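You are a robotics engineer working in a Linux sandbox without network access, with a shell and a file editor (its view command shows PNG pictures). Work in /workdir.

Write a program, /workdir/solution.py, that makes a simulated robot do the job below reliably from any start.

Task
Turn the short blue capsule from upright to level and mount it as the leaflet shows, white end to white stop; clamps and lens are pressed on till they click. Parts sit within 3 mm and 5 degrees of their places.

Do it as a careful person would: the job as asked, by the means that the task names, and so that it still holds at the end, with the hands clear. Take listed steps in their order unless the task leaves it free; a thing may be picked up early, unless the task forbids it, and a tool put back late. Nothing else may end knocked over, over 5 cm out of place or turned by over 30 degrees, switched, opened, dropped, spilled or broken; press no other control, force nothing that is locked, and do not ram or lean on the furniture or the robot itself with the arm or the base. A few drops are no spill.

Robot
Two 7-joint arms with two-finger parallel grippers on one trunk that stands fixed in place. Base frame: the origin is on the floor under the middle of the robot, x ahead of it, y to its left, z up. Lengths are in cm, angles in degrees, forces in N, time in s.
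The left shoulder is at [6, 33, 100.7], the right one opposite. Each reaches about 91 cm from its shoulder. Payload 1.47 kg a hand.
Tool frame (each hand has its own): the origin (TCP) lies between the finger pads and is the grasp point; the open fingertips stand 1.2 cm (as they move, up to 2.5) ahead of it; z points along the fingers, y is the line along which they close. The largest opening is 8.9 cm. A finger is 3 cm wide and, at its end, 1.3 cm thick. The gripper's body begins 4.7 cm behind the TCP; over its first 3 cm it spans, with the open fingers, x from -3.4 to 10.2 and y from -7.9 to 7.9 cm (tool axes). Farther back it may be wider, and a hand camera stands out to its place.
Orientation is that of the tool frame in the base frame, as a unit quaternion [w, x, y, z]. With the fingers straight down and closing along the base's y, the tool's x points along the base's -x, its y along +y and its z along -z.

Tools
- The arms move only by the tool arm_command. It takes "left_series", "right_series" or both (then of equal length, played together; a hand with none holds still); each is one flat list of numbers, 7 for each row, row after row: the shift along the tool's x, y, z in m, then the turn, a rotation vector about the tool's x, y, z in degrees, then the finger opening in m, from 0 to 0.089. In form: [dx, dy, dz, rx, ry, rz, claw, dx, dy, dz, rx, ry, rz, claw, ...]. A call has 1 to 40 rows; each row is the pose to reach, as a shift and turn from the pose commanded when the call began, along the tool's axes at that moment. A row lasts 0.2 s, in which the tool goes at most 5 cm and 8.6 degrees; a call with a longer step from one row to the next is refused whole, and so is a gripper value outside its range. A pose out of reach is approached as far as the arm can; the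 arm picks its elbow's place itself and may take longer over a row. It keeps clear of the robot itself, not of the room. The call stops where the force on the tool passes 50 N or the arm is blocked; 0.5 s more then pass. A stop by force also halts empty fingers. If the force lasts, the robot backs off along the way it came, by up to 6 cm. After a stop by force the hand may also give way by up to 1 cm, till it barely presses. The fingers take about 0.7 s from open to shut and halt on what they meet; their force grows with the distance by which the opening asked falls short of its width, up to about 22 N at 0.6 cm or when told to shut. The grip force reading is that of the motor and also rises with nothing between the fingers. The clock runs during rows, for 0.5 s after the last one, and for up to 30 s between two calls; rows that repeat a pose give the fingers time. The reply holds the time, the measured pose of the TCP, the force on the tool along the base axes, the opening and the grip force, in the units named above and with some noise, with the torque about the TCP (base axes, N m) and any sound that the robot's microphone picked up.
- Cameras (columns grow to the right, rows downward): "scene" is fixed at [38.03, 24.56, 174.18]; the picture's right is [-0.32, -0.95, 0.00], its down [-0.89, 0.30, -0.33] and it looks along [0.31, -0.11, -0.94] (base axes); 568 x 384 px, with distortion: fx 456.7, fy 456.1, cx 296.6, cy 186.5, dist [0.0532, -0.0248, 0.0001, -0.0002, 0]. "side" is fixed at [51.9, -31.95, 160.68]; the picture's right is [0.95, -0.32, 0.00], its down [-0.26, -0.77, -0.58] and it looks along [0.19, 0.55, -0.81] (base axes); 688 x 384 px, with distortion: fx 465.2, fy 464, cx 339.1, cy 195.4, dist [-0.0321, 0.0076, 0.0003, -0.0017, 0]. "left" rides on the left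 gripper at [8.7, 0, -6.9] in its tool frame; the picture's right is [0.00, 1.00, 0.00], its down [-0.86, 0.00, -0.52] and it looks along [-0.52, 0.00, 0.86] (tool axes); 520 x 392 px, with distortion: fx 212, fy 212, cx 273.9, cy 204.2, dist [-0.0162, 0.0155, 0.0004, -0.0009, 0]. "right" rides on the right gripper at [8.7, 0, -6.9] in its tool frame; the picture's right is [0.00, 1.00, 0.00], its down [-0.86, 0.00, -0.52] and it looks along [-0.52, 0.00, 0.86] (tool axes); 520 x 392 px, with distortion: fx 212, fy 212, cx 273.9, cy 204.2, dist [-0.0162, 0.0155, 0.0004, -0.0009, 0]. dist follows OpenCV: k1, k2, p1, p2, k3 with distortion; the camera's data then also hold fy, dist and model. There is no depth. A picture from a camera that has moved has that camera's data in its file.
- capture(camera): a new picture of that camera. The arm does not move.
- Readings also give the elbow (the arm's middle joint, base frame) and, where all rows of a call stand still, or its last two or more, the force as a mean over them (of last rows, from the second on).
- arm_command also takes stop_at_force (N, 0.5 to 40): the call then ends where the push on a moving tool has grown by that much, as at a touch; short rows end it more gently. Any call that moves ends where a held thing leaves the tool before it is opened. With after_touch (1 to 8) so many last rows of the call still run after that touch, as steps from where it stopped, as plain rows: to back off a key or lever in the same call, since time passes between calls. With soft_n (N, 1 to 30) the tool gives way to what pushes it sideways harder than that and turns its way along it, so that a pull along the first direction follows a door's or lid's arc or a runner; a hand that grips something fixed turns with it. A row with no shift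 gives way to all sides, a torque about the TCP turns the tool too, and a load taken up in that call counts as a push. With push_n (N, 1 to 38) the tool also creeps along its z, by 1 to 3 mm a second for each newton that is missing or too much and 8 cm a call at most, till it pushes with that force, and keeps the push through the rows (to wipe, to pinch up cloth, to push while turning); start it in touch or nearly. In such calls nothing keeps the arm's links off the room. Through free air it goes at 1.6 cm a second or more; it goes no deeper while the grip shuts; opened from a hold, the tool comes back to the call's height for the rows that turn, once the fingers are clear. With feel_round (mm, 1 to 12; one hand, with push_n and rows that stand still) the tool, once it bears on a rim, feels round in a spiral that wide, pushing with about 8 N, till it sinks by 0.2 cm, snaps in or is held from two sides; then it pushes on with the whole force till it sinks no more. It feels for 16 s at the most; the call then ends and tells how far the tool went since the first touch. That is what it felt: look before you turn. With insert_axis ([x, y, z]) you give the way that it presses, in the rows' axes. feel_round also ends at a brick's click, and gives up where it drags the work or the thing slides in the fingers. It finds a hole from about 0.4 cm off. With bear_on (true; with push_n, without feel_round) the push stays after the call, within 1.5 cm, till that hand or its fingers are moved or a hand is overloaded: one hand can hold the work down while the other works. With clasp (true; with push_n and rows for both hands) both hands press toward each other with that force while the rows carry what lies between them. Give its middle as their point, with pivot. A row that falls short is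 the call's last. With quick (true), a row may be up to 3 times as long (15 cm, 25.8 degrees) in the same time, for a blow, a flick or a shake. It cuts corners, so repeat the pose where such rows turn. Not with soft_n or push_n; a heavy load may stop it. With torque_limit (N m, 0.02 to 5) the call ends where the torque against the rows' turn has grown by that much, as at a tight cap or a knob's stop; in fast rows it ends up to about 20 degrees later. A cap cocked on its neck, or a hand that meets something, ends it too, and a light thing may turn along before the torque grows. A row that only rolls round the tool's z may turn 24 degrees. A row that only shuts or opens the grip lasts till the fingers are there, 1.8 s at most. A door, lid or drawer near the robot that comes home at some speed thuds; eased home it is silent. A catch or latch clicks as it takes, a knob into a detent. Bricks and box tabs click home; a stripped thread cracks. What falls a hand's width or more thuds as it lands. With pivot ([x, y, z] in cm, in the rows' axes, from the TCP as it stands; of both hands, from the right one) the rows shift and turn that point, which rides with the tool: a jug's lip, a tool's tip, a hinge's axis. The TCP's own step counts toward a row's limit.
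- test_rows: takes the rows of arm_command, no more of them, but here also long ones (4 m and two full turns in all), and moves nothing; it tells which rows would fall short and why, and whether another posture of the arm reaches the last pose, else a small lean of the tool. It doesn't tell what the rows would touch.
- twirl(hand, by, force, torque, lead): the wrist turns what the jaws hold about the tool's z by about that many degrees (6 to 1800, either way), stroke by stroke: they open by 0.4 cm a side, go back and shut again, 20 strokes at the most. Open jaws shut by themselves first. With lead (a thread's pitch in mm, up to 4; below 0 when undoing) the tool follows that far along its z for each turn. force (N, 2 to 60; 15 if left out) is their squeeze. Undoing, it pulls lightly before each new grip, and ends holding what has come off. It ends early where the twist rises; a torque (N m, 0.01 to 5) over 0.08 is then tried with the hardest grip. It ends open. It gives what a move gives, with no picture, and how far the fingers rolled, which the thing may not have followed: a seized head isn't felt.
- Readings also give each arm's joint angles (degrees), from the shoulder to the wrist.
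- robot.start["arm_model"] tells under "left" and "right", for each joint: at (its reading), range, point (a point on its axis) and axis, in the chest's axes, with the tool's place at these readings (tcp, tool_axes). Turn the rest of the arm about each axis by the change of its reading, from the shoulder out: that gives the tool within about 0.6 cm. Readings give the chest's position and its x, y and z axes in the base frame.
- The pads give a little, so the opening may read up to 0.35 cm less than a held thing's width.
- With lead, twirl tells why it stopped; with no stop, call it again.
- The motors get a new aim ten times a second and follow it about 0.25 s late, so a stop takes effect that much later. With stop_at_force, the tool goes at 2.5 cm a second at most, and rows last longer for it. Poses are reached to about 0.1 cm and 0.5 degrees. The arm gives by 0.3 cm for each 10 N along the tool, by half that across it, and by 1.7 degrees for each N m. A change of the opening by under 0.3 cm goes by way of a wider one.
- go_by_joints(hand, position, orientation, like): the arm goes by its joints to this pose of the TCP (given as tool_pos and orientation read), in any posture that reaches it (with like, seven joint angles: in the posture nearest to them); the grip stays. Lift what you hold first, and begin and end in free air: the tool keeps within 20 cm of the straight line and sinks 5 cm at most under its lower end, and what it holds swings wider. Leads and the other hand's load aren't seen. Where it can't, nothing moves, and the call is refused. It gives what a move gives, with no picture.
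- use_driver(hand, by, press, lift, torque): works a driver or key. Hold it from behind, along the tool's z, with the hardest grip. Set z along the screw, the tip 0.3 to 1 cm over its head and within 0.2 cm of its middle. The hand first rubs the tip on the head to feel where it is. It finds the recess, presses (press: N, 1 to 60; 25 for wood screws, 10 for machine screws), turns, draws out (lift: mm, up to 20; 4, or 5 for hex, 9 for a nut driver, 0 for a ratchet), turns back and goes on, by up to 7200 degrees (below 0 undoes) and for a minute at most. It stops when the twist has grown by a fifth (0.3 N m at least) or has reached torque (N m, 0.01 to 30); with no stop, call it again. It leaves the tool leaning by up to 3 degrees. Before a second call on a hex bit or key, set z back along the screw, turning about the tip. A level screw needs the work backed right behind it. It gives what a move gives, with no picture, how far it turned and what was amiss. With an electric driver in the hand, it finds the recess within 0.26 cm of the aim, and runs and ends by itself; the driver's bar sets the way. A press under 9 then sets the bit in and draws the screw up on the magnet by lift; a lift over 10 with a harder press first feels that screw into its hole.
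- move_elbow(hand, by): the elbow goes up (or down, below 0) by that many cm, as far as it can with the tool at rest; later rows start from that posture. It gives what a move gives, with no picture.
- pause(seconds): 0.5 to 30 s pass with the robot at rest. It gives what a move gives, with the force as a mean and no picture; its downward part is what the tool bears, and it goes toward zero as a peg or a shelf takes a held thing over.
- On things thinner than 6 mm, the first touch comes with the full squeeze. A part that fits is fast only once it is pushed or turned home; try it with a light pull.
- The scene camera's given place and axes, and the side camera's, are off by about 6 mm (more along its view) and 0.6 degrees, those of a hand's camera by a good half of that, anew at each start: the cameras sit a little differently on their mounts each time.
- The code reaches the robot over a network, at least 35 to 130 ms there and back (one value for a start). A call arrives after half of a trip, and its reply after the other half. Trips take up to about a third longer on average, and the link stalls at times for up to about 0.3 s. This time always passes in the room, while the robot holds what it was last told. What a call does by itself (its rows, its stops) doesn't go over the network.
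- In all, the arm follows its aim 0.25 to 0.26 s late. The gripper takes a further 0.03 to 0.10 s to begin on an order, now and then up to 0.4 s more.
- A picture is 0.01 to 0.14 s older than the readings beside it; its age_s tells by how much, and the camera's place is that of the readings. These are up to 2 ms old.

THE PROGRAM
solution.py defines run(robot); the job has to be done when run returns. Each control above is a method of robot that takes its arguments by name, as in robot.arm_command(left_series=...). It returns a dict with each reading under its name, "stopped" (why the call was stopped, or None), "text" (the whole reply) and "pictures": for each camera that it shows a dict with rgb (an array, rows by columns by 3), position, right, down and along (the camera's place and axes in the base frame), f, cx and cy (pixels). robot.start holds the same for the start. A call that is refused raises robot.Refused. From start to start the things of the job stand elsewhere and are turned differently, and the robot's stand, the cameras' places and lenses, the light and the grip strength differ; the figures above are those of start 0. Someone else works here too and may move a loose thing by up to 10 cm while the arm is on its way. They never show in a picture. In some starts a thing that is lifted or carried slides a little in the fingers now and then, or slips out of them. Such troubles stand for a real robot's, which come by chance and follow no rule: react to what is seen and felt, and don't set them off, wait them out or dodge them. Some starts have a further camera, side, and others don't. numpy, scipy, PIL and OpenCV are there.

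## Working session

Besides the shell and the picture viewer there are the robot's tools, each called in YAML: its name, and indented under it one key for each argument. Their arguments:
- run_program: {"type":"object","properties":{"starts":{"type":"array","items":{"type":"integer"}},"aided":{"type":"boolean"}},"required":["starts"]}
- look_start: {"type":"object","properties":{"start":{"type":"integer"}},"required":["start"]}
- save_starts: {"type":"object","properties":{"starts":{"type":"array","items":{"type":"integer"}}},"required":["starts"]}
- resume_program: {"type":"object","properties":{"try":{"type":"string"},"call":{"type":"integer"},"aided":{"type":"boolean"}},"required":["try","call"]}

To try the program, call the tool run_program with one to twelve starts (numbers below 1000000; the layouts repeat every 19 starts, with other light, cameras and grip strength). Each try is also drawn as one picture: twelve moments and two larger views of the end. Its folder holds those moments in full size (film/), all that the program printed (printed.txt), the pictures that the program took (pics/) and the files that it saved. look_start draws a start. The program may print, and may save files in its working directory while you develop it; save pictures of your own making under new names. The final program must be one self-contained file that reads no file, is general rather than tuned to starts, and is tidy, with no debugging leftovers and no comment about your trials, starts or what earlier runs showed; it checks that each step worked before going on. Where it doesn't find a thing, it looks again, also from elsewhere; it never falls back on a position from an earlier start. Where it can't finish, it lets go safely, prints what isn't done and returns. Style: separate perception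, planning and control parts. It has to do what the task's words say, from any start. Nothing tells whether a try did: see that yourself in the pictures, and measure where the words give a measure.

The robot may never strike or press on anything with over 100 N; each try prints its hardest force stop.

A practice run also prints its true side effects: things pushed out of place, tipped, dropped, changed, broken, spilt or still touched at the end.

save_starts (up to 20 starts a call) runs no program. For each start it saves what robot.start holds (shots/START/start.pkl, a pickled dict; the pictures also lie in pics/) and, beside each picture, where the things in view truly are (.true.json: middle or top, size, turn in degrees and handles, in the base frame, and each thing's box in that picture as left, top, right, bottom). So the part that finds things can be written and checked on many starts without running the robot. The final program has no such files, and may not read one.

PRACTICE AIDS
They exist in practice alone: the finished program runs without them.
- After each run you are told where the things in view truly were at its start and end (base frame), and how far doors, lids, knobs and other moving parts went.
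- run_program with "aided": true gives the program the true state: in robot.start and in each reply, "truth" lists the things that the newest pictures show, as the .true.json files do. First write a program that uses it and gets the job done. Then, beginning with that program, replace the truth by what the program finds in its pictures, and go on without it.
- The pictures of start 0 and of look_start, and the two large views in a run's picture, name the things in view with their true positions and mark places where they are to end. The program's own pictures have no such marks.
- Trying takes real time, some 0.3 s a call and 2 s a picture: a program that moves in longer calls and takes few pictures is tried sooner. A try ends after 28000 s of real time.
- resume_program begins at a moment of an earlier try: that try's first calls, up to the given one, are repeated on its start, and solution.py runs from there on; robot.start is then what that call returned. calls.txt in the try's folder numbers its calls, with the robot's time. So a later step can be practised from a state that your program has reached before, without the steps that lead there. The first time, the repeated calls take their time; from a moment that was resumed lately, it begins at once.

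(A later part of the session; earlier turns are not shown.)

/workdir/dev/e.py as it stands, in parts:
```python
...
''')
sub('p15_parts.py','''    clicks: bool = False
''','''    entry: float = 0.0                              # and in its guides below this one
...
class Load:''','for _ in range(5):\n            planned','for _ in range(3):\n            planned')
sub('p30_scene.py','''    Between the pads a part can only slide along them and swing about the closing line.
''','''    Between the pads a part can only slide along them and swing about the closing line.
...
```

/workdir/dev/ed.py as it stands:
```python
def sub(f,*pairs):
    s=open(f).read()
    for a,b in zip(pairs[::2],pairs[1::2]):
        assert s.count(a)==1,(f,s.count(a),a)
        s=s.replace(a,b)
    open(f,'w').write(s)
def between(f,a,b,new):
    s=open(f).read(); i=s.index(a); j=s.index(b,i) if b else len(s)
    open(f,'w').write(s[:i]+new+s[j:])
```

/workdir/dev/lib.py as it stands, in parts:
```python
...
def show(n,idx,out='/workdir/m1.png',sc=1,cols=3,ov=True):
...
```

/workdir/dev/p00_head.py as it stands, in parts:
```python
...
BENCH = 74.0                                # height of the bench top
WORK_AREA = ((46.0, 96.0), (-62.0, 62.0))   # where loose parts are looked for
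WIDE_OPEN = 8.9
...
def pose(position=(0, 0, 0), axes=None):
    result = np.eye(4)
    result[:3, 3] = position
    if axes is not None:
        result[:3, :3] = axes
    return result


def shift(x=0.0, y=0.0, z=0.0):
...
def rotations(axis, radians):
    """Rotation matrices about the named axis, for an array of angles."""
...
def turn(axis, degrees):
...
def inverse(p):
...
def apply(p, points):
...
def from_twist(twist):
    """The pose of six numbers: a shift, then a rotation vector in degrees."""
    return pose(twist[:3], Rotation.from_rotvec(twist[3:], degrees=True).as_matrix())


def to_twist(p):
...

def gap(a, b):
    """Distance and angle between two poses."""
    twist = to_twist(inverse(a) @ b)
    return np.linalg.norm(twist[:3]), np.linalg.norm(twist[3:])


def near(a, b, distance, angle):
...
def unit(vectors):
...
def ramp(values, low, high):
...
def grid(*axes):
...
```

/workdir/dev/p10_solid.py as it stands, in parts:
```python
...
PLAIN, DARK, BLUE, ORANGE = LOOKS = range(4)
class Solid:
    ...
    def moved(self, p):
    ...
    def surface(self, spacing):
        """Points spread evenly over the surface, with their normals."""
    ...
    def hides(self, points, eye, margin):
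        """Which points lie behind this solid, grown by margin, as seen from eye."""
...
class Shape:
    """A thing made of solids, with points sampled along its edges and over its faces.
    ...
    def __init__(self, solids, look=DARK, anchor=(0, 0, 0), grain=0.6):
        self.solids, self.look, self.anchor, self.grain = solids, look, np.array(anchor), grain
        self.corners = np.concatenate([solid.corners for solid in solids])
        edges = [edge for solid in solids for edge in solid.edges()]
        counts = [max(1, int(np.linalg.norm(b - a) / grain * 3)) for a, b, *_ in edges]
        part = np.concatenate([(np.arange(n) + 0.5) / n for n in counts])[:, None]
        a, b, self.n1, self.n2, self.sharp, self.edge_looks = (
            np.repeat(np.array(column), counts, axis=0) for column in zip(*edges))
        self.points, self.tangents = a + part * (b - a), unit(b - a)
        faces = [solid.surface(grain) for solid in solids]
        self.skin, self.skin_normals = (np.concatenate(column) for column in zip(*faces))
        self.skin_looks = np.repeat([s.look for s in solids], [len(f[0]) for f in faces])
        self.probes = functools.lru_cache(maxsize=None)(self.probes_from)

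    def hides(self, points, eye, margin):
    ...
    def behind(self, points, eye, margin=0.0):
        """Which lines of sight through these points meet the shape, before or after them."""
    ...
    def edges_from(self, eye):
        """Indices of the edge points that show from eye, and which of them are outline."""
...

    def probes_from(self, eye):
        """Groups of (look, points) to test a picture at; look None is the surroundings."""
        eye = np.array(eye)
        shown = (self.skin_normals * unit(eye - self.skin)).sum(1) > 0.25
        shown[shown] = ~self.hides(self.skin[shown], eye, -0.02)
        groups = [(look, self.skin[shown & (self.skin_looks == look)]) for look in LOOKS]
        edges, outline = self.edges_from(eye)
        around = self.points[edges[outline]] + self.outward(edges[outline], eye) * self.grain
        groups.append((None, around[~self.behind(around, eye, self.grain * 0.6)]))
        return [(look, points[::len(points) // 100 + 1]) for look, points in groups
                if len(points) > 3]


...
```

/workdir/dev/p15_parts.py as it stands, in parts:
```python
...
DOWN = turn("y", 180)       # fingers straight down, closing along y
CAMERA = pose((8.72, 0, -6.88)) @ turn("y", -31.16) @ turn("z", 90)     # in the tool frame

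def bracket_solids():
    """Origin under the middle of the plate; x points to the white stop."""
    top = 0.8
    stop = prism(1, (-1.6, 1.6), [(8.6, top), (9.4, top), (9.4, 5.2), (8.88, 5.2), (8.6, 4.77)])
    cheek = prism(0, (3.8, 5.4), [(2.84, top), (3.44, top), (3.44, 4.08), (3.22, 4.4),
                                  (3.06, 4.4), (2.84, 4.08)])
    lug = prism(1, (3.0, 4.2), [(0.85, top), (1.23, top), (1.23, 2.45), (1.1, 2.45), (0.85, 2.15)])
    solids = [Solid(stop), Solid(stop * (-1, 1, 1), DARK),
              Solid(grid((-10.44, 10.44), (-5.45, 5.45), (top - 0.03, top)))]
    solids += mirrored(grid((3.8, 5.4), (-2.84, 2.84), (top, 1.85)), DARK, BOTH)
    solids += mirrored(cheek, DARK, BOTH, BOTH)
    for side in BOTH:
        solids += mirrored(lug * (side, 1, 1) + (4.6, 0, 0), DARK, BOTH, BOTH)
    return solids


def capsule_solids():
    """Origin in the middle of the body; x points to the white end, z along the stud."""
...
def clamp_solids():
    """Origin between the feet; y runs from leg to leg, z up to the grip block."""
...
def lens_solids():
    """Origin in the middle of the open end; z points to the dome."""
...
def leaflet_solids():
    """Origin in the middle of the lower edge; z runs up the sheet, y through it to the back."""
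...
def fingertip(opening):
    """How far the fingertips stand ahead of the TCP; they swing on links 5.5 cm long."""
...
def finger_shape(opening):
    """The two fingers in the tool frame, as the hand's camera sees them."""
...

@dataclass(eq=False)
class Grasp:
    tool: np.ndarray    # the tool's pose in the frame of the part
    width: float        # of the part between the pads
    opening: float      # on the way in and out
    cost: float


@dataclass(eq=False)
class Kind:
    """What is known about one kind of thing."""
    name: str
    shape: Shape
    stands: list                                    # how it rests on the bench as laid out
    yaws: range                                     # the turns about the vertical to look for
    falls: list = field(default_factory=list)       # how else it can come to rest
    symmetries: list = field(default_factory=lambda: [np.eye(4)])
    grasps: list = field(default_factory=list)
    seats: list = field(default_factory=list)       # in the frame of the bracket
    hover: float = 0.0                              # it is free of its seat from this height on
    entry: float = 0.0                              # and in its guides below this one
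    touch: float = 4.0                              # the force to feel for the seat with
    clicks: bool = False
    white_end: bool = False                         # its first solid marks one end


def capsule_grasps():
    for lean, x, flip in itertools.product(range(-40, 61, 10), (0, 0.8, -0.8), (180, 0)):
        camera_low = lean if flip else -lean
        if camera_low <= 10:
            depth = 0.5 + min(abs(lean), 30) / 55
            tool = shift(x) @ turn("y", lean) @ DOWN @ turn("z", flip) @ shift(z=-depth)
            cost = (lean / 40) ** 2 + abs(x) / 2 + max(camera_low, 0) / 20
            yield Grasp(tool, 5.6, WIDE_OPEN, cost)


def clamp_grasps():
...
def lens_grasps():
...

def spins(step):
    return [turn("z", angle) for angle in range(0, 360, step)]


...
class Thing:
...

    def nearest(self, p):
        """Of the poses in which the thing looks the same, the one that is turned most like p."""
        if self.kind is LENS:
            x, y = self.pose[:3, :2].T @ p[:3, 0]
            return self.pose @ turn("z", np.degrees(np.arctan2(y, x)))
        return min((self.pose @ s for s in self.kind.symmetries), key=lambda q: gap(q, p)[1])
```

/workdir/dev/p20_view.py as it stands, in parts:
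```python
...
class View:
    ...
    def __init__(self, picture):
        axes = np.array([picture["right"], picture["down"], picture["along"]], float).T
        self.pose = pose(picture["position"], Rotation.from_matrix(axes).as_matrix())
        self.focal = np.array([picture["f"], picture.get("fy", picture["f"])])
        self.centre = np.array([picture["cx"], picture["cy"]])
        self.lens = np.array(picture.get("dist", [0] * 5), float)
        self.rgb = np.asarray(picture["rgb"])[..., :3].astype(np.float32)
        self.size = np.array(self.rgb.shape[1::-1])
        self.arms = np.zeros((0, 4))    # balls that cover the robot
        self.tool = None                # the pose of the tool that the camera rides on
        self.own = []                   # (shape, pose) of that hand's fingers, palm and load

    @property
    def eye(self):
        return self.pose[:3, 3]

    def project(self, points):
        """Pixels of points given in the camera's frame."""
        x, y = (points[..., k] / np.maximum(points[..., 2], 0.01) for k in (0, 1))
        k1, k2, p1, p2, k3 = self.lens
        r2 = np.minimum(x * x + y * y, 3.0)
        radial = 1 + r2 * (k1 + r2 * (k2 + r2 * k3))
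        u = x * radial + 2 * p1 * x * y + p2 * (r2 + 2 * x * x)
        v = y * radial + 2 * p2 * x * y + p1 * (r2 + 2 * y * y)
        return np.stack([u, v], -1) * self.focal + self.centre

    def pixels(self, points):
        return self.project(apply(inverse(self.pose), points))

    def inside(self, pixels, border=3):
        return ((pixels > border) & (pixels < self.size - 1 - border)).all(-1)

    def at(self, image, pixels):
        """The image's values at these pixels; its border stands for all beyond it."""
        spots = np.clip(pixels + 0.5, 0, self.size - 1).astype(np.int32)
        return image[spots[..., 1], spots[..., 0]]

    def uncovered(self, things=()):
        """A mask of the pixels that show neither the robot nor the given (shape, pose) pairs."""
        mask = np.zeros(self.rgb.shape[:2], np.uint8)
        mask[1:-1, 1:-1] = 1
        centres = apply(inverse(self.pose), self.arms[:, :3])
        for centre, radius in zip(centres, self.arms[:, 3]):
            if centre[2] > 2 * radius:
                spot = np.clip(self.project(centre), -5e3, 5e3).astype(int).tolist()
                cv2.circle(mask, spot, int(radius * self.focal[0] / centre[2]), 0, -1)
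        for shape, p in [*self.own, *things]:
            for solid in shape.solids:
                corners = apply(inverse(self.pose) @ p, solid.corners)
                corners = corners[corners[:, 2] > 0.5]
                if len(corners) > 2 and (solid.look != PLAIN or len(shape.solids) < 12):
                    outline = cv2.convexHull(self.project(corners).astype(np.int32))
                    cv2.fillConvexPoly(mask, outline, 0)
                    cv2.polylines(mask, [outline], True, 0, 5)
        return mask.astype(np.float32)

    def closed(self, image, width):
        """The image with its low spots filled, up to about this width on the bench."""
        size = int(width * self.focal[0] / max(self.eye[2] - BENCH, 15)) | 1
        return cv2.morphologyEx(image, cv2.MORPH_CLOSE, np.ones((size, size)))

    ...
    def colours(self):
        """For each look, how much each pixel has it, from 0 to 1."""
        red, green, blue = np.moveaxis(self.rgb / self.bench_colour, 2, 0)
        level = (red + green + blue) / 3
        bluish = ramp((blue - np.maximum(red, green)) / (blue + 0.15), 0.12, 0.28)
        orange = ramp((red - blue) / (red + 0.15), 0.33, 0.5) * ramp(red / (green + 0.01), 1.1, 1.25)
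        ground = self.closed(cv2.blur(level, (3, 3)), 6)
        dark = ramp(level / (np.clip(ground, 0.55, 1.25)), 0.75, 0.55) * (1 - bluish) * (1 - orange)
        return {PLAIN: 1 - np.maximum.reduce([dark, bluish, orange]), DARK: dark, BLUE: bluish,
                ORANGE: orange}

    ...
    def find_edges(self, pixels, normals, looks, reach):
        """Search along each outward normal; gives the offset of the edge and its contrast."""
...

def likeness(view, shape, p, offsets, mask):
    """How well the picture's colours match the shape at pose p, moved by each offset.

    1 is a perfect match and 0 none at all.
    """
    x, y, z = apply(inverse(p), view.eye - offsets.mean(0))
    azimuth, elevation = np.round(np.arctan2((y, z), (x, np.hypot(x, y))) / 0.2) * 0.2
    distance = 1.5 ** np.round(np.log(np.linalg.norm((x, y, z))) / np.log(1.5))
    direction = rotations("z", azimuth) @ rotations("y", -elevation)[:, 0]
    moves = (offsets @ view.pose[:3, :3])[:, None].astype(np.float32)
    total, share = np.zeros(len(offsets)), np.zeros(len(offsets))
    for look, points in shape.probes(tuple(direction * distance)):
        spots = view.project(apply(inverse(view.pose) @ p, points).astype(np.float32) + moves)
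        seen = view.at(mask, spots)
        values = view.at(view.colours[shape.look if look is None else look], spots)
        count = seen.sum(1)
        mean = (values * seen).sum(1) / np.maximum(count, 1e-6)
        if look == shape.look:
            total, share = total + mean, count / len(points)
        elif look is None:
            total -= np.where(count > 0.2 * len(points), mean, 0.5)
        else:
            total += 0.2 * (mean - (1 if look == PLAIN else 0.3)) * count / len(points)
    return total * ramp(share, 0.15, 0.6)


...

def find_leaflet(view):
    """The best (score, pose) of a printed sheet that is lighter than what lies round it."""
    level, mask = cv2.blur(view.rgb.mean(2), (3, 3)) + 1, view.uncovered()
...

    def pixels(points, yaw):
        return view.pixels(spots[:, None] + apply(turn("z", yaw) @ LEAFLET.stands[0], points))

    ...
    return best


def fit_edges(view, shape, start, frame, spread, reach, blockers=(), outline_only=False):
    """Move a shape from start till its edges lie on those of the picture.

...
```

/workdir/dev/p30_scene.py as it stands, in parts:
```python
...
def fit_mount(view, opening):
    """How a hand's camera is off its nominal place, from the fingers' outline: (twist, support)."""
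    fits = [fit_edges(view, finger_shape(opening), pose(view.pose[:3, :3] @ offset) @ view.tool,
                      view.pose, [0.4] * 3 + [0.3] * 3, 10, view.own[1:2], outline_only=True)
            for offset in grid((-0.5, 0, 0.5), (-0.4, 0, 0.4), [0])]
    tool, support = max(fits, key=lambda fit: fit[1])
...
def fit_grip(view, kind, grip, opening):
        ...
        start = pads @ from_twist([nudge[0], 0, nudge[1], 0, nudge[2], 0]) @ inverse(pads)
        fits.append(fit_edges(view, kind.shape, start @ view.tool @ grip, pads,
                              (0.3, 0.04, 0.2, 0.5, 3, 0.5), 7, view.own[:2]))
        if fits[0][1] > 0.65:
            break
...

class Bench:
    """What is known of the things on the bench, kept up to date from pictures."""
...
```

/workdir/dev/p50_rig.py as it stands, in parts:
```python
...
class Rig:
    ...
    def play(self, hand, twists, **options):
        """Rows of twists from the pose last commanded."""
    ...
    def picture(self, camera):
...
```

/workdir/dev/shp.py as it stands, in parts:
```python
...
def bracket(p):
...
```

```bash
cd /workdir/dev; mkdir -p bak1; cp p*.py appendix.py lib.py bak1/; python - <<'E'
from ed import *
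# ---------------- geometry
sub('p00_head.py','''    """The pose of six numbers: a shift, then a rotation vector in degrees."""
    return pose(twist[:3], Rotation.from_rotvec(twist[3:], degrees=True).as_matrix())
''','''    """The pose of six numbers: a shift, then a rotation vector in degrees. Also for rows."""
    twist = np.asarray(twist, float)
    return pose(twist[..., :3], Rotation.from_rotvec(twist[..., 3:], degrees=True).as_matrix())
''','''    result = np.eye(4)
    result[:3, 3] = position
    if axes is not None:
        result[:3, :3] = axes
    return result
''','''    """One pose, or rows of them for rows of positions."""
    result = np.tile(np.eye(4), np.shape(position)[:-1] + (1, 1))
    result[..., :3, 3] = position
    if axes is not None:
        result[..., :3, :3] = axes
    return result
''','''def gap(a, b):''','''def about(point, motion):
    """A motion that turns round the origin, made to turn round a point instead."""
    return pose(point) @ motion @ pose(-point)


def gap(a, b):''')
# ---------------- shapes
sub('p10_solid.py','''        self.corners = np.concatenate([solid.corners for solid in solids])
''','''        self.corners = np.concatenate([solid.corners for solid in solids])
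        self.centre = (self.corners.min(0) + self.corners.max(0)) / 2
''','''    def probes_from(self, eye):
        """Groups of (look, points) to test a picture at; look None is the surroundings."""
        eye = np.array(eye)
''','''    def resting(self, turned):
        """The pose of the shape, turned so, on the plane z = 0 and centred over its origin."""
        x, y, _ = apply(turned, self.centre)
        return shift(-x, -y, -apply(turned, self.corners)[:, 2].min()) @ turned

    def probes_from(self, azimuth, elevation, distance):
        """Groups of (look, points) to test a picture at; look None is the surroundings."""
        eye = self.centre + rotations("z", azimuth) @ rotations("y", -elevation)[:, 0] * distance
''','''        return [(look, points[::len(points) // 100 + 1]) for look, points in groups
                if len(points) > 3]
''','''        return [(look, points[::len(points) // 100 + 1].astype(np.float32))
                for look, points in groups if len(points) > 3]
''')
# ---------------- kinds
between('p15_parts.py','@dataclass(eq=False)\nclass Kind','def capsule_grasps','''@dataclass(eq=False)
class Kind:
    """What is known about one kind of thing."""
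    name: str
    shape: Shape
    stand: np.ndarray                               # how it rests on the bench as laid out
    yaws: range                                     # the turns of that to look for
    rests: list = field(default_factory=list)       # how it is set down for a new grasp
    falls: list = field(default_factory=list)       # how else it can come to lie
    symmetries: list = field(default_factory=lambda: [np.eye(4)])
    grasps: list = field(default_factory=list)      # to mount it with
    rescues: list = field(default_factory=list)     # to pick it up with after a fall
    seats: list = field(default_factory=list)       # in the frame of the bracket
    hover: float = 0.0                              # it is free of its seat from this height on
    entry: float = 0.0                              # and in its guides below this one
    touch: float = 4.0                              # the force to feel for the seat with
    clicks: bool = False
    white_end: bool = False                         # its first solid marks one end

    def turns(self, rest, step):
        """A rest, turned about the vertical in steps till it looks the same again."""
        period = 360 // len(self.symmetries) if abs(rest[2, 2]) > 0.9 else 360
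        return [turn("z", yaw) @ rest for yaw in range(0, period, step)]


''')
between('p15_parts.py','def spins(step)','@dataclass(eq=False)\nclass Thing','''def capsule_rescues():
    """Across the body however it is rolled, and beside the stud where that is in the way."""
    body = capsule_solids()[0].corners
    for roll, lean, flip in itertools.product(range(0, 360, 20), (-25, 0, 20, 35, 50), (0, 180)):
        width = np.ptp(apply(turn("x", -roll), body)[:, 1])
        x = 3.0 if abs(np.sin(np.radians(roll))) > 0.75 else 0.0
        tool = shift(x) @ turn("x", roll) @ turn("y", lean) @ DOWN @ turn("z", flip)
        yield Grasp(tool @ shift(z=1.1 - fingertip(width)), width, WIDE_OPEN, 1 + (lean / 50) ** 2)


def lying_grasps(width, opening, floor, middle, leans):
    """Across y, for a part that lies on the plane x = -floor; middle is the z to hold it at."""
    for lean, margin, flip in itertools.product(leans, (0.25, 0.6), (0, 180)):
        along = np.cos(np.radians(lean))
        tips = shift(margin - floor + 1.45 * abs(along), 0, middle - 0.6 * along)
        tool = tips @ turn("y", lean) @ DOWN @ turn("z", flip) @ shift(z=-fingertip(width))
        yield Grasp(tool, width, opening, 4 * margin)


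def clamp_rescues():
    """Across both legs or the block; or across the strap, at the block, a shoulder or a foot."""
    yield from lying_grasps(7.8, WIDE_OPEN, 0.8, 2.7, (35, 45, 55, 90, 125, 135, 150))
    yield from lying_grasps(2.8, 5.2, 0.8, 7.6, (90,))
    for y, z, leans in ((0, 6.3, (0, 45)), (3.2, 5.1, (0, 30, 55, 90)), (3.7, 1.2, (90, 135, 180))):
        for lean, flip in itertools.product(leans, (90, -90)):
            tool = shift(0, y, z) @ turn("x", -lean) @ DOWN @ turn("z", flip)
            yield Grasp(tool @ shift(z=1.0 - fingertip(1.6)), 1.6, 4.0, 1.5)


def spins(step):
    return [turn("z", angle) for angle in range(0, 360, step)]


def capsule_kind():
    shape = Shape(capsule_solids(), BLUE, (-4, 0, 0))
    upright, level = shape.resting(turn("y", -90)), shape.resting(np.eye(4))
    return Kind("capsule", shape, upright, range(0, 360, 12), rests=[level, upright],
                falls=[shape.resting(turn("x", roll)) for roll in (141, -141, 90, -90)],
                grasps=list(capsule_grasps()), rescues=list(capsule_rescues()),
                seats=[shift(z=4.08)], hover=4.0, entry=0.6, white_end=True)


def clamp_kind():
    shape = Shape(clamp_solids(), DARK, (0, 0, 6.4), 0.5)
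    return Kind("clamp", shape, np.eye(4), range(0, 180, 9), rests=[np.eye(4)],
                falls=[shape.resting(t) for t in (turn("y", -90), turn("x", 90), turn("x", 180))],
                symmetries=spins(180), grasps=list(clamp_grasps()), rescues=list(clamp_rescues()),
                seats=[shift(x, 0, 0.85) for x in (4.6, -4.6)], hover=4.3, entry=0.8, clicks=True)


def lens_kind():
    shape = Shape(lens_solids(), ORANGE, (0, 0, 1.1), 0.5)
    rescues = lying_grasps(2.2, 4.2, 1.1, 0.9, (40, 50, 60, 90, 125, 140))
    return Kind("lens", shape, np.eye(4), range(1), rests=[np.eye(4)],
                falls=[shape.resting(turn("y", angle)) for angle in (-90, 180)],
                symmetries=spins(20), grasps=list(lens_grasps()), rescues=list(rescues),
                seats=[shift(z=6.42)], hover=1.4, entry=0.3, touch=2.0, clicks=True)


LEAFLET = Kind("leaflet", Shape(leaflet_solids(), None, grain=3), turn("x", -30),
               range(-132, -46, 3))
BRACKET = Kind("bracket", Shape(bracket_solids(), DARK, (4.6, 0, 1.8)), np.eye(4),
               range(0, 360, 8), white_end=True)
CAPSULE, CLAMP, LENS = capsule_kind(), clamp_kind(), lens_kind()


''')
sub('p15_parts.py','''    def nearest(self, p):''','''    @property
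    def middle(self):
        return apply(self.pose, self.kind.shape.centre)

    @property
    def fallen(self):
        """Whether it lies otherwise than it is laid out or set down."""
        return not any(np.allclose(self.pose[2], (shift(z=BENCH) @ rest)[2], atol=0.05)
                       for rest in self.kind.rests)

    def nearest(self, p):''')

# ---------------- one picture
between('p20_view.py','    def uncovered(self','    def closed(self','''    def uncovered(self, things=(), look=None):
        """A mask of the pixels that show neither the robot nor the given (shape, pose) pairs.

        With a look, those things count only as far as they could be taken for it.
        """
        mask = np.zeros(self.rgb.shape[:2], np.uint8)
        mask[1:-1, 1:-1] = 1
        centres = apply(inverse(self.pose), self.arms[:, :3])
        for centre, radius in zip(centres, self.arms[:, 3]):
            if centre[2] > 2 * radius:
                spot = np.clip(self.project(centre), -5e3, 5e3).astype(int).tolist()
                cv2.circle(mask, spot, int(radius * self.focal[0] / centre[2]), 0, -1)
        looks = (DARK, BLUE, ORANGE) if look is None else (look,)
        solids = [(solid, p) for shape, p in self.own for solid in shape.solids]
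        solids += [(solid, p) for shape, p in things for solid in shape.solids
                   if solid.look in looks or shape is LEAFLET.shape]
        for solid, p in solids:
            corners = apply(inverse(self.pose) @ p, solid.corners)
            corners = corners[corners[:, 2] > 0.5]
            if len(corners) > 2:
                outline = cv2.convexHull(self.project(corners).astype(np.int32))
                cv2.fillConvexPoly(mask, outline, 0)
                cv2.polylines(mask, [outline], True, 0, 5)
        return mask.astype(np.float32)

    def evidence(self, look):
        """Where a thing of that look may show; a stud, label or clamp may lie over blue."""
        image = cv2.blur(self.colours[look], (3, 3))
        return self.closed(image, 3) if look == BLUE else image

''')
sub('p20_view.py','''        orange = ramp((red - blue) / (red + 0.15), 0.33, 0.5) * ramp(red / (green + 0.01), 1.1, 1.25)
''','''        orange = ramp((red - blue) / (red + 0.15), 0.33, 0.5)
        orange *= ramp(red / (green + 0.01), 1.1, 1.25)
''')
between('p20_view.py','def likeness(','def find_leaflet','''def likeness(view, shape, poses, mask):
    """How well the picture's colours match the shape at each pose: 1 fully, 0 not at all."""
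    poses = (inverse(view.pose) @ poses).astype(np.float32)
    axes, origins = poses[:, :3, :3], poses[:, None, :3, 3]
    x, y, z = (-(origins @ axes)[:, 0] - shape.centre).T
    sights = np.round(np.c_[np.arctan2(y, x) * 5, np.arctan2(z, np.hypot(x, y)) * 5,
                            np.log(x * x + y * y + z * z)]).astype(int)
    codes = sights @ (10000, 100, 1)
    total, share = np.zeros(len(poses)), np.zeros(len(poses))
    for code in np.unique(codes):
        rows = np.flatnonzero(codes == code)
        azimuth, elevation, remoteness = sights[rows[0]]
        for look, points in shape.probes(azimuth / 5, elevation / 5, np.exp(remoteness / 2)):
            spots = view.project(points @ axes[rows].swapaxes(1, 2) + origins[rows])
            seen = view.at(mask, spots)
            values = view.at(view.colours[shape.look if look is None else look], spots)
            part = seen.mean(1)
            mean = (values * seen).mean(1) / np.maximum(part, 1e-6)
            if look == shape.look:
                total[rows] += mean
                share[rows] = part
            elif look is None:
                total[rows] -= np.where(part > 0.2, mean, 0.5)
            else:
                total[rows] += 0.2 * (mean - (1 if look == PLAIN else 0.3)) * part
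    return total * ramp(share, 0.15, 0.6)


def polish(sights, shape, poses, spread, keep=6, rounds=4):
    """The best (likeness, pose) near the best of these poses, over (view, mask) pairs.

    Poses are varied along and about the base axes by the six spreads, less and less.
    """
    if not len(poses):
        return 0.0, None
    chance = np.random.default_rng(0)
    for k in range(rounds + 1):
        scores = np.mean([likeness(view, shape, poses, mask) for view, mask in sights], 0)
        best = poses[np.argsort(-scores)[:keep]]
        starts = np.repeat(best, 40, axis=0)
        nudges = from_twist(chance.normal(size=(len(starts), 6)) * spread * 0.75 ** k)
        middles = starts[:, :3] @ np.r_[shape.centre, 1]
        poses = np.r_[best, about(middles, nudges) @ starts]
    return scores.max(), best[0]


def search_bench(view, mask, shape, rests, area):
    """The best (likeness, pose) of a shape that rests on the bench with its anchor in the area."""
    step = 0.8 if shape.look == BLUE else 0.6
    evidence, poses = view.evidence(shape.look) * mask, []
    plane = np.stack(np.meshgrid(*(np.arange(*span, step) for span in area), BENCH), -1)
    for rest in rests:
        anchor = apply(rest, shape.anchor)
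        spots = plane[view.at(evidence, view.pixels(plane + anchor * (0, 0, 1))) > 0.4]
        poses.append(pose(spots - anchor * (1, 1, 0)) @ rest)
    return polish([(view, mask)], shape, np.concatenate(poses), (0.3, 0.3, 0, 0, 0, 5), keep=12)


def search_space(sights, shape, place):
    """The best (likeness, pose) of a shape that may lie anyhow near a place, from several views.

    Poses are drawn at random; those are tried that keep best within the space that shows the
    shape's colour from all sides.
    """
    step, size = 0.4, np.array([80, 80, 48])
    corner = np.r_[place[:2] - step * size[:2] / 2, BENCH - step]
    cells = corner + step * (np.moveaxis(np.indices(size), 0, -1) + 0.5)
    votes = []
    for view, mask in sights:
        votes.append(view.at(np.where(mask > 0, view.evidence(shape.look), 0.5), view.pixels(cells)))
    filled = np.pad((np.min(votes, 0) * np.max(votes, 0))[1:-1, 1:-1, 1:-1], 1)
    anchors, chance = cells[filled > 0.4], np.random.default_rng(0)
    if not len(anchors):
        return 0.0, None
    core = (shape.skin - 0.2 * shape.skin_normals)[shape.skin_looks == shape.look]
    core, poses = chance.permutation(core)[:24] - shape.anchor, []
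    for _ in range(20):
        axes = Rotation.from_quat(chance.normal(size=(30000, 4))).as_matrix()
        spots = chance.choice(anchors, len(axes))
        indices = ((core @ axes.swapaxes(1, 2) + spots[:, None] - corner) / step).astype(int)
        fit = filled[tuple(np.clip(indices, 0, size - 1).T)].mean(0)
        poses.append((pose(spots, axes) @ pose(-shape.anchor))[np.argsort(-fit)[:150]])
    return polish(sights, shape, np.concatenate(poses), (0.4, 0.4, 0.4, 7, 7, 7), 50, 7)


def white_contrast(view, mask, shape, p):
    """How much lighter the shape's white mark shows than the same spot at its other end.

    This is the logarithm of their ratio, and 0 where they don't both show.
    """
    mark, normals = shape.solids[0].surface(0.2)
    levels = []
    for end in (p, p @ turn("z", 180)):
        eye = apply(inverse(end), view.eye)
        facing = (normals * unit(eye - mark)).sum(1)
        shown = (facing > 0.6 * facing.max()) & ~shape.hides(mark, eye, -0.02)
        spots = view.pixels(apply(end, mark[shown]))
        spots = spots[view.at(mask, spots) > 0]
        if len(spots) < 10:
            return 0.0
        levels.append(np.percentile(view.at(view.rgb, spots)[:, :2].mean(1), 35) + 1)
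    return np.log(levels[0] / levels[1])


''')
s=open('p20_view.py').read().replace('LEAFLET.stands[0]','LEAFLET.stand'); open('p20_view.py','w').write(s)
between('p20_view.py','def fit_edges(',None,'''class Tracer:
    """Matches the edges of a shape to those of one picture, but where blockers hide them."""

    def __init__(self, view, shape, blockers=(), outline_only=False):
        self.view, self.shape = view, shape
        self.blockers, self.outline_only = blockers, outline_only
        self.chosen = self.outward = self.looks = self.main = self.borne_out = None

    def choose(self, p):
        """Pick the edge points that show with the shape at pose p."""
        view, shape, eye = self.view, self.shape, apply(inverse(p), self.view.eye)
        shown, outline = shape.edges_from(eye)
        points, outward = shape.points[shown], shape.outward(shown, eye)
        free = outline & ~shape.behind(points + 0.12 * outward, eye)
        keep = view.inside(view.pixels(apply(p, points))) & (free | (not self.outline_only))
        for other, q in self.blockers:
            keep &= ~other.hides(apply(inverse(q) @ p, points), apply(inverse(q), view.eye), 0.12)
        looks = shape.edge_looks[shown]
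        self.chosen, self.outward = shown[keep], outward[keep]
        self.looks = np.where(outline & (free | (looks != DARK)), looks, PLAIN)[keep]
        self.main = (outline & (looks != PLAIN))[keep]

    def match(self, p, nudged, reach):
        """For each point: how each nudged pose shifts it, how far off its edge is, its weight."""
        view, points = self.view, self.shape.points[self.chosen]
        pixels = view.pixels(apply(p, points))
        along = view.pixels(apply(p, points + 0.01 * self.shape.tangents[self.chosen])) - pixels
        away = view.pixels(apply(p, points + 0.01 * self.outward)) - pixels
        normals = unit(along)[:, ::-1] * [1, -1]
        normals *= np.where((normals * away).sum(1, keepdims=True) < 0, -1, 1)
        offsets, contrast = view.find_edges(pixels, normals, self.looks, reach)
        self.borne_out = ((np.abs(offsets) < 1.0) & (contrast > 0.05))[self.main]
        shifts = [((view.pixels(apply(q, points)) - pixels) * normals).sum(1) for q in nudged]
        weights = ramp(contrast, 0, 0.15) / (1 + (3 * offsets / reach) ** 2) / reach
        return np.transpose(shifts), offsets, weights


def fit_edges(tracers, start, frame, spread, reach):
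    """Move a shape from start till its edges lie on those of one picture or several.

    It moves along and about the axes of frame, by about as much as the six spreads allow.
    Reach is how many pixels its edges may be off at first. Gives the pose, and the share
    of its edges that the pictures bear out.
    """
    local, twist, stiffness = inverse(frame) @ start, np.zeros(6), 1 / np.square(spread)
    reaches = [r for r in (12, 10, 8, 7, 6, 5, 4, 3) if r <= reach] + [2.5, 2, 1.5, 1.5]
    for k, reach in enumerate(reaches):
        p, *nudged = frame @ from_twist(twist + np.eye(7, 6, -1) * 1e-3) @ local
        for tracer in tracers if k % 2 == 0 else ():
            tracer.choose(p)
        tracers = [tracer for tracer in tracers if len(tracer.chosen) >= 12]
        if not tracers:
            return start, 0.0
        matches = [tracer.match(p, nudged, reach) for tracer in tracers]
        shifts, offsets, weights = (np.concatenate(column) for column in zip(*matches))
        slopes = shifts.T * 1e3
        twist += np.linalg.solve((slopes * weights) @ slopes.T + np.diag(stiffness),
                                 slopes @ (weights * offsets) - stiffness * twist)
    borne_out = np.concatenate([tracer.borne_out for tracer in tracers])
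    return frame @ from_twist(twist) @ local, borne_out.sum() / max(len(borne_out), 12)
''')
sub('p20_view.py','''        self.focal = np.array([picture["f"], picture.get("fy", picture["f"])])
        self.centre = np.array([picture["cx"], picture["cy"]])
        self.lens = np.array(picture.get("dist", [0] * 5), float)
''','''        self.focal = np.array([picture["f"], picture.get("fy", picture["f"])], np.float32)
        self.centre = np.array([picture["cx"], picture["cy"]], np.float32)
        self.lens = [float(k) for k in picture.get("dist", [0] * 5)]
''','''    def at(self, image, pixels):
        """The image's values at these pixels; its border stands for all beyond it."""
        spots = np.clip(pixels + 0.5, 0, self.size - 1).astype(np.int32)
        return image[spots[..., 1], spots[..., 0]]
''','''    def at(self, image, pixels):
        """The image's values at these pixels; its border stands for all beyond it."""
        columns, rows = (np.clip(pixels[..., k] + 0.5, 0, int(self.size[k]) - 1).astype(np.int32)
                         for k in (0, 1))
        return image[rows, columns]
''')

# ---------------- bench
sub('p30_scene.py','''    fits = [fit_edges(view, finger_shape(opening), pose(view.pose[:3, :3] @ offset) @ view.tool,
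                      view.pose, [0.4] * 3 + [0.3] * 3, 10, view.own[1:2], outline_only=True)
''','''    tracer = Tracer(view, finger_shape(opening), view.own[1:2], outline_only=True)
    fits = [fit_edges([tracer], pose(view.pose[:3, :3] @ offset) @ view.tool, view.pose,
                      [0.4] * 3 + [0.3] * 3, 10)
''','''        fits.append(fit_edges(view, kind.shape, start @ view.tool @ grip, pads,
                              (0.3, 0.04, 0.2, 0.5, 3, 0.5), 7, view.own[:2]))
''','''        fits.append(fit_edges([Tracer(view, kind.shape, view.own[:2])], start @ view.tool @ grip,
                              pads, (0.3, 0.04, 0.2, 0.5, 3, 0.5), 7))
''')
between('p30_scene.py','class Bench',None,'''def round_about(point, radius):
    return [(c - radius, c + radius) for c in point[:2]]


def best_of(found):
    return max(found, key=lambda pair: pair[0])


class Bench:
    """What is known of the things on the bench, kept up to date from pictures."""

    def __init__(self):
        self.leaflet, self.bracket = Thing(LEAFLET), Thing(BRACKET)
        self.parts = [Thing(CAPSULE), Thing(CLAMP), Thing(CLAMP), Thing(LENS)]
        self.things = [self.leaflet, self.bracket, *self.parts]
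        self.assembly = BRACKET.shape

    def loose(self, kind=None):
        return [p for p in self.parts if p.seat is None and kind in (None, p.kind)]

    def free_seats(self, kind):
        return [seat for seat in kind.seats if not any(p.seat is seat for p in self.parts)]

    def shape(self, thing):
        return self.assembly if thing is self.bracket else thing.kind.shape

    def placed(self, but=()):
        """(shape, pose) of all that stands on the bench at a known place."""
        return [(self.shape(t), t.pose) for t in self.things if t.pose is not None and t not in but]

    def set_seat(self, part, seat):
        """Count a part as mounted; from then on it is found as a piece of the bracket."""
        part.seat = seat
        part.forget()
        solids = BRACKET.shape.solids + [solid.moved(p.seat) for p in self.parts
                                         if p.seat is not None for solid in p.kind.shape.solids]
        self.assembly = Shape(solids, BLUE, (-2, 0, 4)) if len(self.loose()) < 4 else BRACKET.shape

    # ---------- from afar ----------

    def spot(self, views, thing, rests):
        """The best (likeness, pose) of a thing anywhere on the bench, by its colours."""
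        others = self.placed(but=[thing])
        return best_of(search_bench(view, view.uncovered(others), self.shape(thing), rests, WORK_AREA)
                       for view in views)

    def survey(self, views, things):
        """Look for things that stand as they were laid out."""
        if self.leaflet.pose is None:
            score, p = best_of(map(find_leaflet, views))
            self.leaflet.pose = p if score > 0.5 else None
        for thing in things:
            kind = thing.kind
            score, p = self.spot(views, thing, [turn("z", yaw) @ kind.stand for yaw in kind.yaws])
            thing.pose = p if score > 0.55 else None

    def sighting(self, views, part):
        """The rough pose of a part that may have fallen over, or None."""
        kind = part.kind
        rests = [turned for rest in kind.rests + kind.falls for turned in kind.turns(rest, 15)]
        score, p = self.spot(views, part, rests)
        return p if score > 0.5 else None

    def align(self, view):
        """Shift a fixed camera so that it shows the bracket where a hand's camera measured it."""
        offsets = grid(np.arange(-3, 3.1, 0.25), np.arange(-3, 3.1, 0.25), [0])
        scores = likeness(view, self.assembly, pose(offsets) @ self.bracket.pose, view.uncovered())
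        if scores.max() > 0.55:
            view.pose = pose(-offsets[scores.argmax()]) @ view.pose

    # ---------- from close by ----------

    def refine(self, view, thing, start, play):
        """Fit a thing's edges in a close picture, from a pose that is off by about play."""
        shape, others = self.shape(thing), self.placed(but=[thing, self.leaflet])
        middle = apply(start, shape.centre)
        reach = np.clip(2 + 1.5 * play * view.focal[0] / np.linalg.norm(middle - view.eye), 3, 12)
        is_round = thing.kind is LENS and abs(start[2, 2]) > 0.9
        spread = (play, play, 0.1, 0.3, 0.3, 0.01 if is_round else 8 * play)
        p, support = fit_edges([Tracer(view, shape, view.own + others)], start, pose(middle),
                               spread, reach)
        x, y, _, _, _, yaw = to_twist(about(-middle, p @ inverse(start)))
        return about(middle, shift(x, y) @ turn("z", yaw)) @ start, support

    def white_end_first(self, sights, thing, p):
        """Pose p or the same end for end, as the white mark tells; None if that is in doubt."""
        if not thing.kind.white_end:
            return p
        contrast = sum(white_contrast(*sight, self.shape(thing), p) for sight in sights)
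        if abs(contrast) < 0.7:
            if not thing.seen_close:
                return None
            contrast = p[:3, 0] @ thing.pose[:3, 0]
        return p if contrast > 0 else p @ turn("z", 180)

    def measure(self, view, thing, radius=13.0):
        """Find a thing in a close picture, resting as it did, within radius of where it was.

        Tells whether it was found.
        """
        shape, rest = self.shape(thing), pose(-thing.middle * (1, 1, 0) - (0, 0, BENCH)) @ thing.pose
        mask = view.uncovered(self.placed(but=[thing, self.leaflet]))
        score, p = 0.0, None
        if thing.seen_close:
            score, p = polish([(view, mask)], shape, thing.pose[None], (0.4, 0.4, 0, 0, 0, 3))
        for reach in (4.0, radius):
            if score < 0.75:
                area = round_about(thing.middle, reach + np.hypot(*(apply(rest, shape.anchor)[:2])))
                found = search_bench(view, mask, shape, thing.kind.turns(rest, 10), area)
                score, p = best_of([(score, p), found])
        if score < 0.55:
            return False
        p, support = self.refine(view, thing, p, 0.4)
        return support > 0.45 and self.accept([(view, mask)], thing, p)

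    def accept(self, sights, thing, p):
        """Take p as a thing's pose if it is clear which end is which; tells whether it is."""
        p = self.white_end_first(sights, thing, p)
        if p is not None:
            thing.pose, thing.seen_close = p, True
        return p is not None

    def locate(self, view, thing):
        """Measure a thing anew, where it was or else nearby; tells whether it was found."""
        if thing.seen_close:
            p, support = self.refine(view, thing, thing.pose, 0.3)
            if support > 0.4:
                return self.accept([(view, view.uncovered())], thing, p)
        return self.measure(view, thing)

    def measure_neighbours(self, view, thing):
        """Measure the other loose parts that a close picture shows near a thing."""
        for other in self.loose():
            if other is not thing and other.pose is not None and gap(other.pose, thing.pose)[0] < 18:
                if view.inside(view.pixels(apply(other.pose, other.kind.shape.corners)), 15).all():
                    self.measure(view, other, 4.0)

    def examine(self, views, part, place):
        """Find a part that may lie anyhow near a place, from several sides; tells whether it did."""
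        shape, others = part.kind.shape, self.placed(but=[part])
        sights = [(view, view.uncovered(others, shape.look)) for view in views]
        score, p = search_space(sights, shape, place)
        if score < 0.5:
            return False
        tracers = [Tracer(view, shape, view.own + others) for view in views]
        p, support = fit_edges(tracers, p, pose(apply(p, shape.centre)), [0.3] * 3 + [4] * 3, 5)
        if support < 0.35 or not self.accept(sights, part, self.settled(part.kind, p)):
            return False
        for twin in self.loose(part.kind):
            if twin is not part and twin.pose is not None and not twin.seen_close:
                if np.linalg.norm(twin.middle - part.middle) < 3.5:     # this was that one
                    twin.forget()
        return True

    def settled(self, kind, p):
        """A measured pose, put right by what is known of how the part can rest there."""
        if kind is LENS:
            p = Thing(kind, p).nearest(turn("y", -90))
        points, middle = apply(p, kind.shape.skin), apply(p, kind.shape.centre)
        on_plate = (np.abs(apply(inverse(self.bracket.pose), points)[:, :2]) < PLATE[:2]).all(1)
        floor = BENCH + PLATE[2] * (on_plate.mean() > 0.5)
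        p, rest = max(itertools.product([p @ s for s in kind.symmetries], kind.rests + kind.falls),
                      key=lambda pair: pair[0][2, :3] @ pair[1][2, :3])
        righting = Rotation.align_vectors([(0, 0, 1)], [p[:3, :3] @ rest[2, :3]])[0]
        height, tilt = points[:, 2].min() - floor, np.degrees(righting.magnitude())
        if height < 0.4 and tilt < 6 or height < 1 and not on_plate.any() and tilt < 45:
            p = about(middle, pose(axes=righting.as_matrix())) @ p
            return shift(z=floor + rest[2, 3] - p[2, 3]) @ p
        return shift(z=max(BENCH - points[:, 2].min(), 0)) @ p

    def shows_seated(self, view, part, seat):
        """Whether a close picture shows a part in a seat, and the right way round."""
        shape, p = part.kind.shape, self.bracket.pose @ seat
        tracer = Tracer(view, shape, view.own + self.placed(but=[part, self.leaflet]))
        found, support = fit_edges([tracer], p, p, (0.2, 0.2, 0.2, 2, 2, 2), 4)
        if part.kind.white_end and white_contrast(view, view.uncovered(), shape, p) < -0.4:
            return False
        return support > 0.4 and near(found, p, 0.7, 8)
''')
sub('p15_parts.py','''    @property
    def middle(self):''','''    def forget(self):
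        self.pose, self.seen_close = None, False

    @property
    def middle(self):''','''    top = 0.8
    stop =''','''    length, width, top = PLATE
    stop =''','grid((-10.44, 10.44), (-5.45, 5.45), (top','grid((-length, length), (-width, width), (top',
'''CAMERA = pose''','''PLATE = (10.44, 5.45, 0.8)  # of the bracket: half its length, half its width, its thickness
CAMERA = pose''')
E
```

```text
(no output)
```

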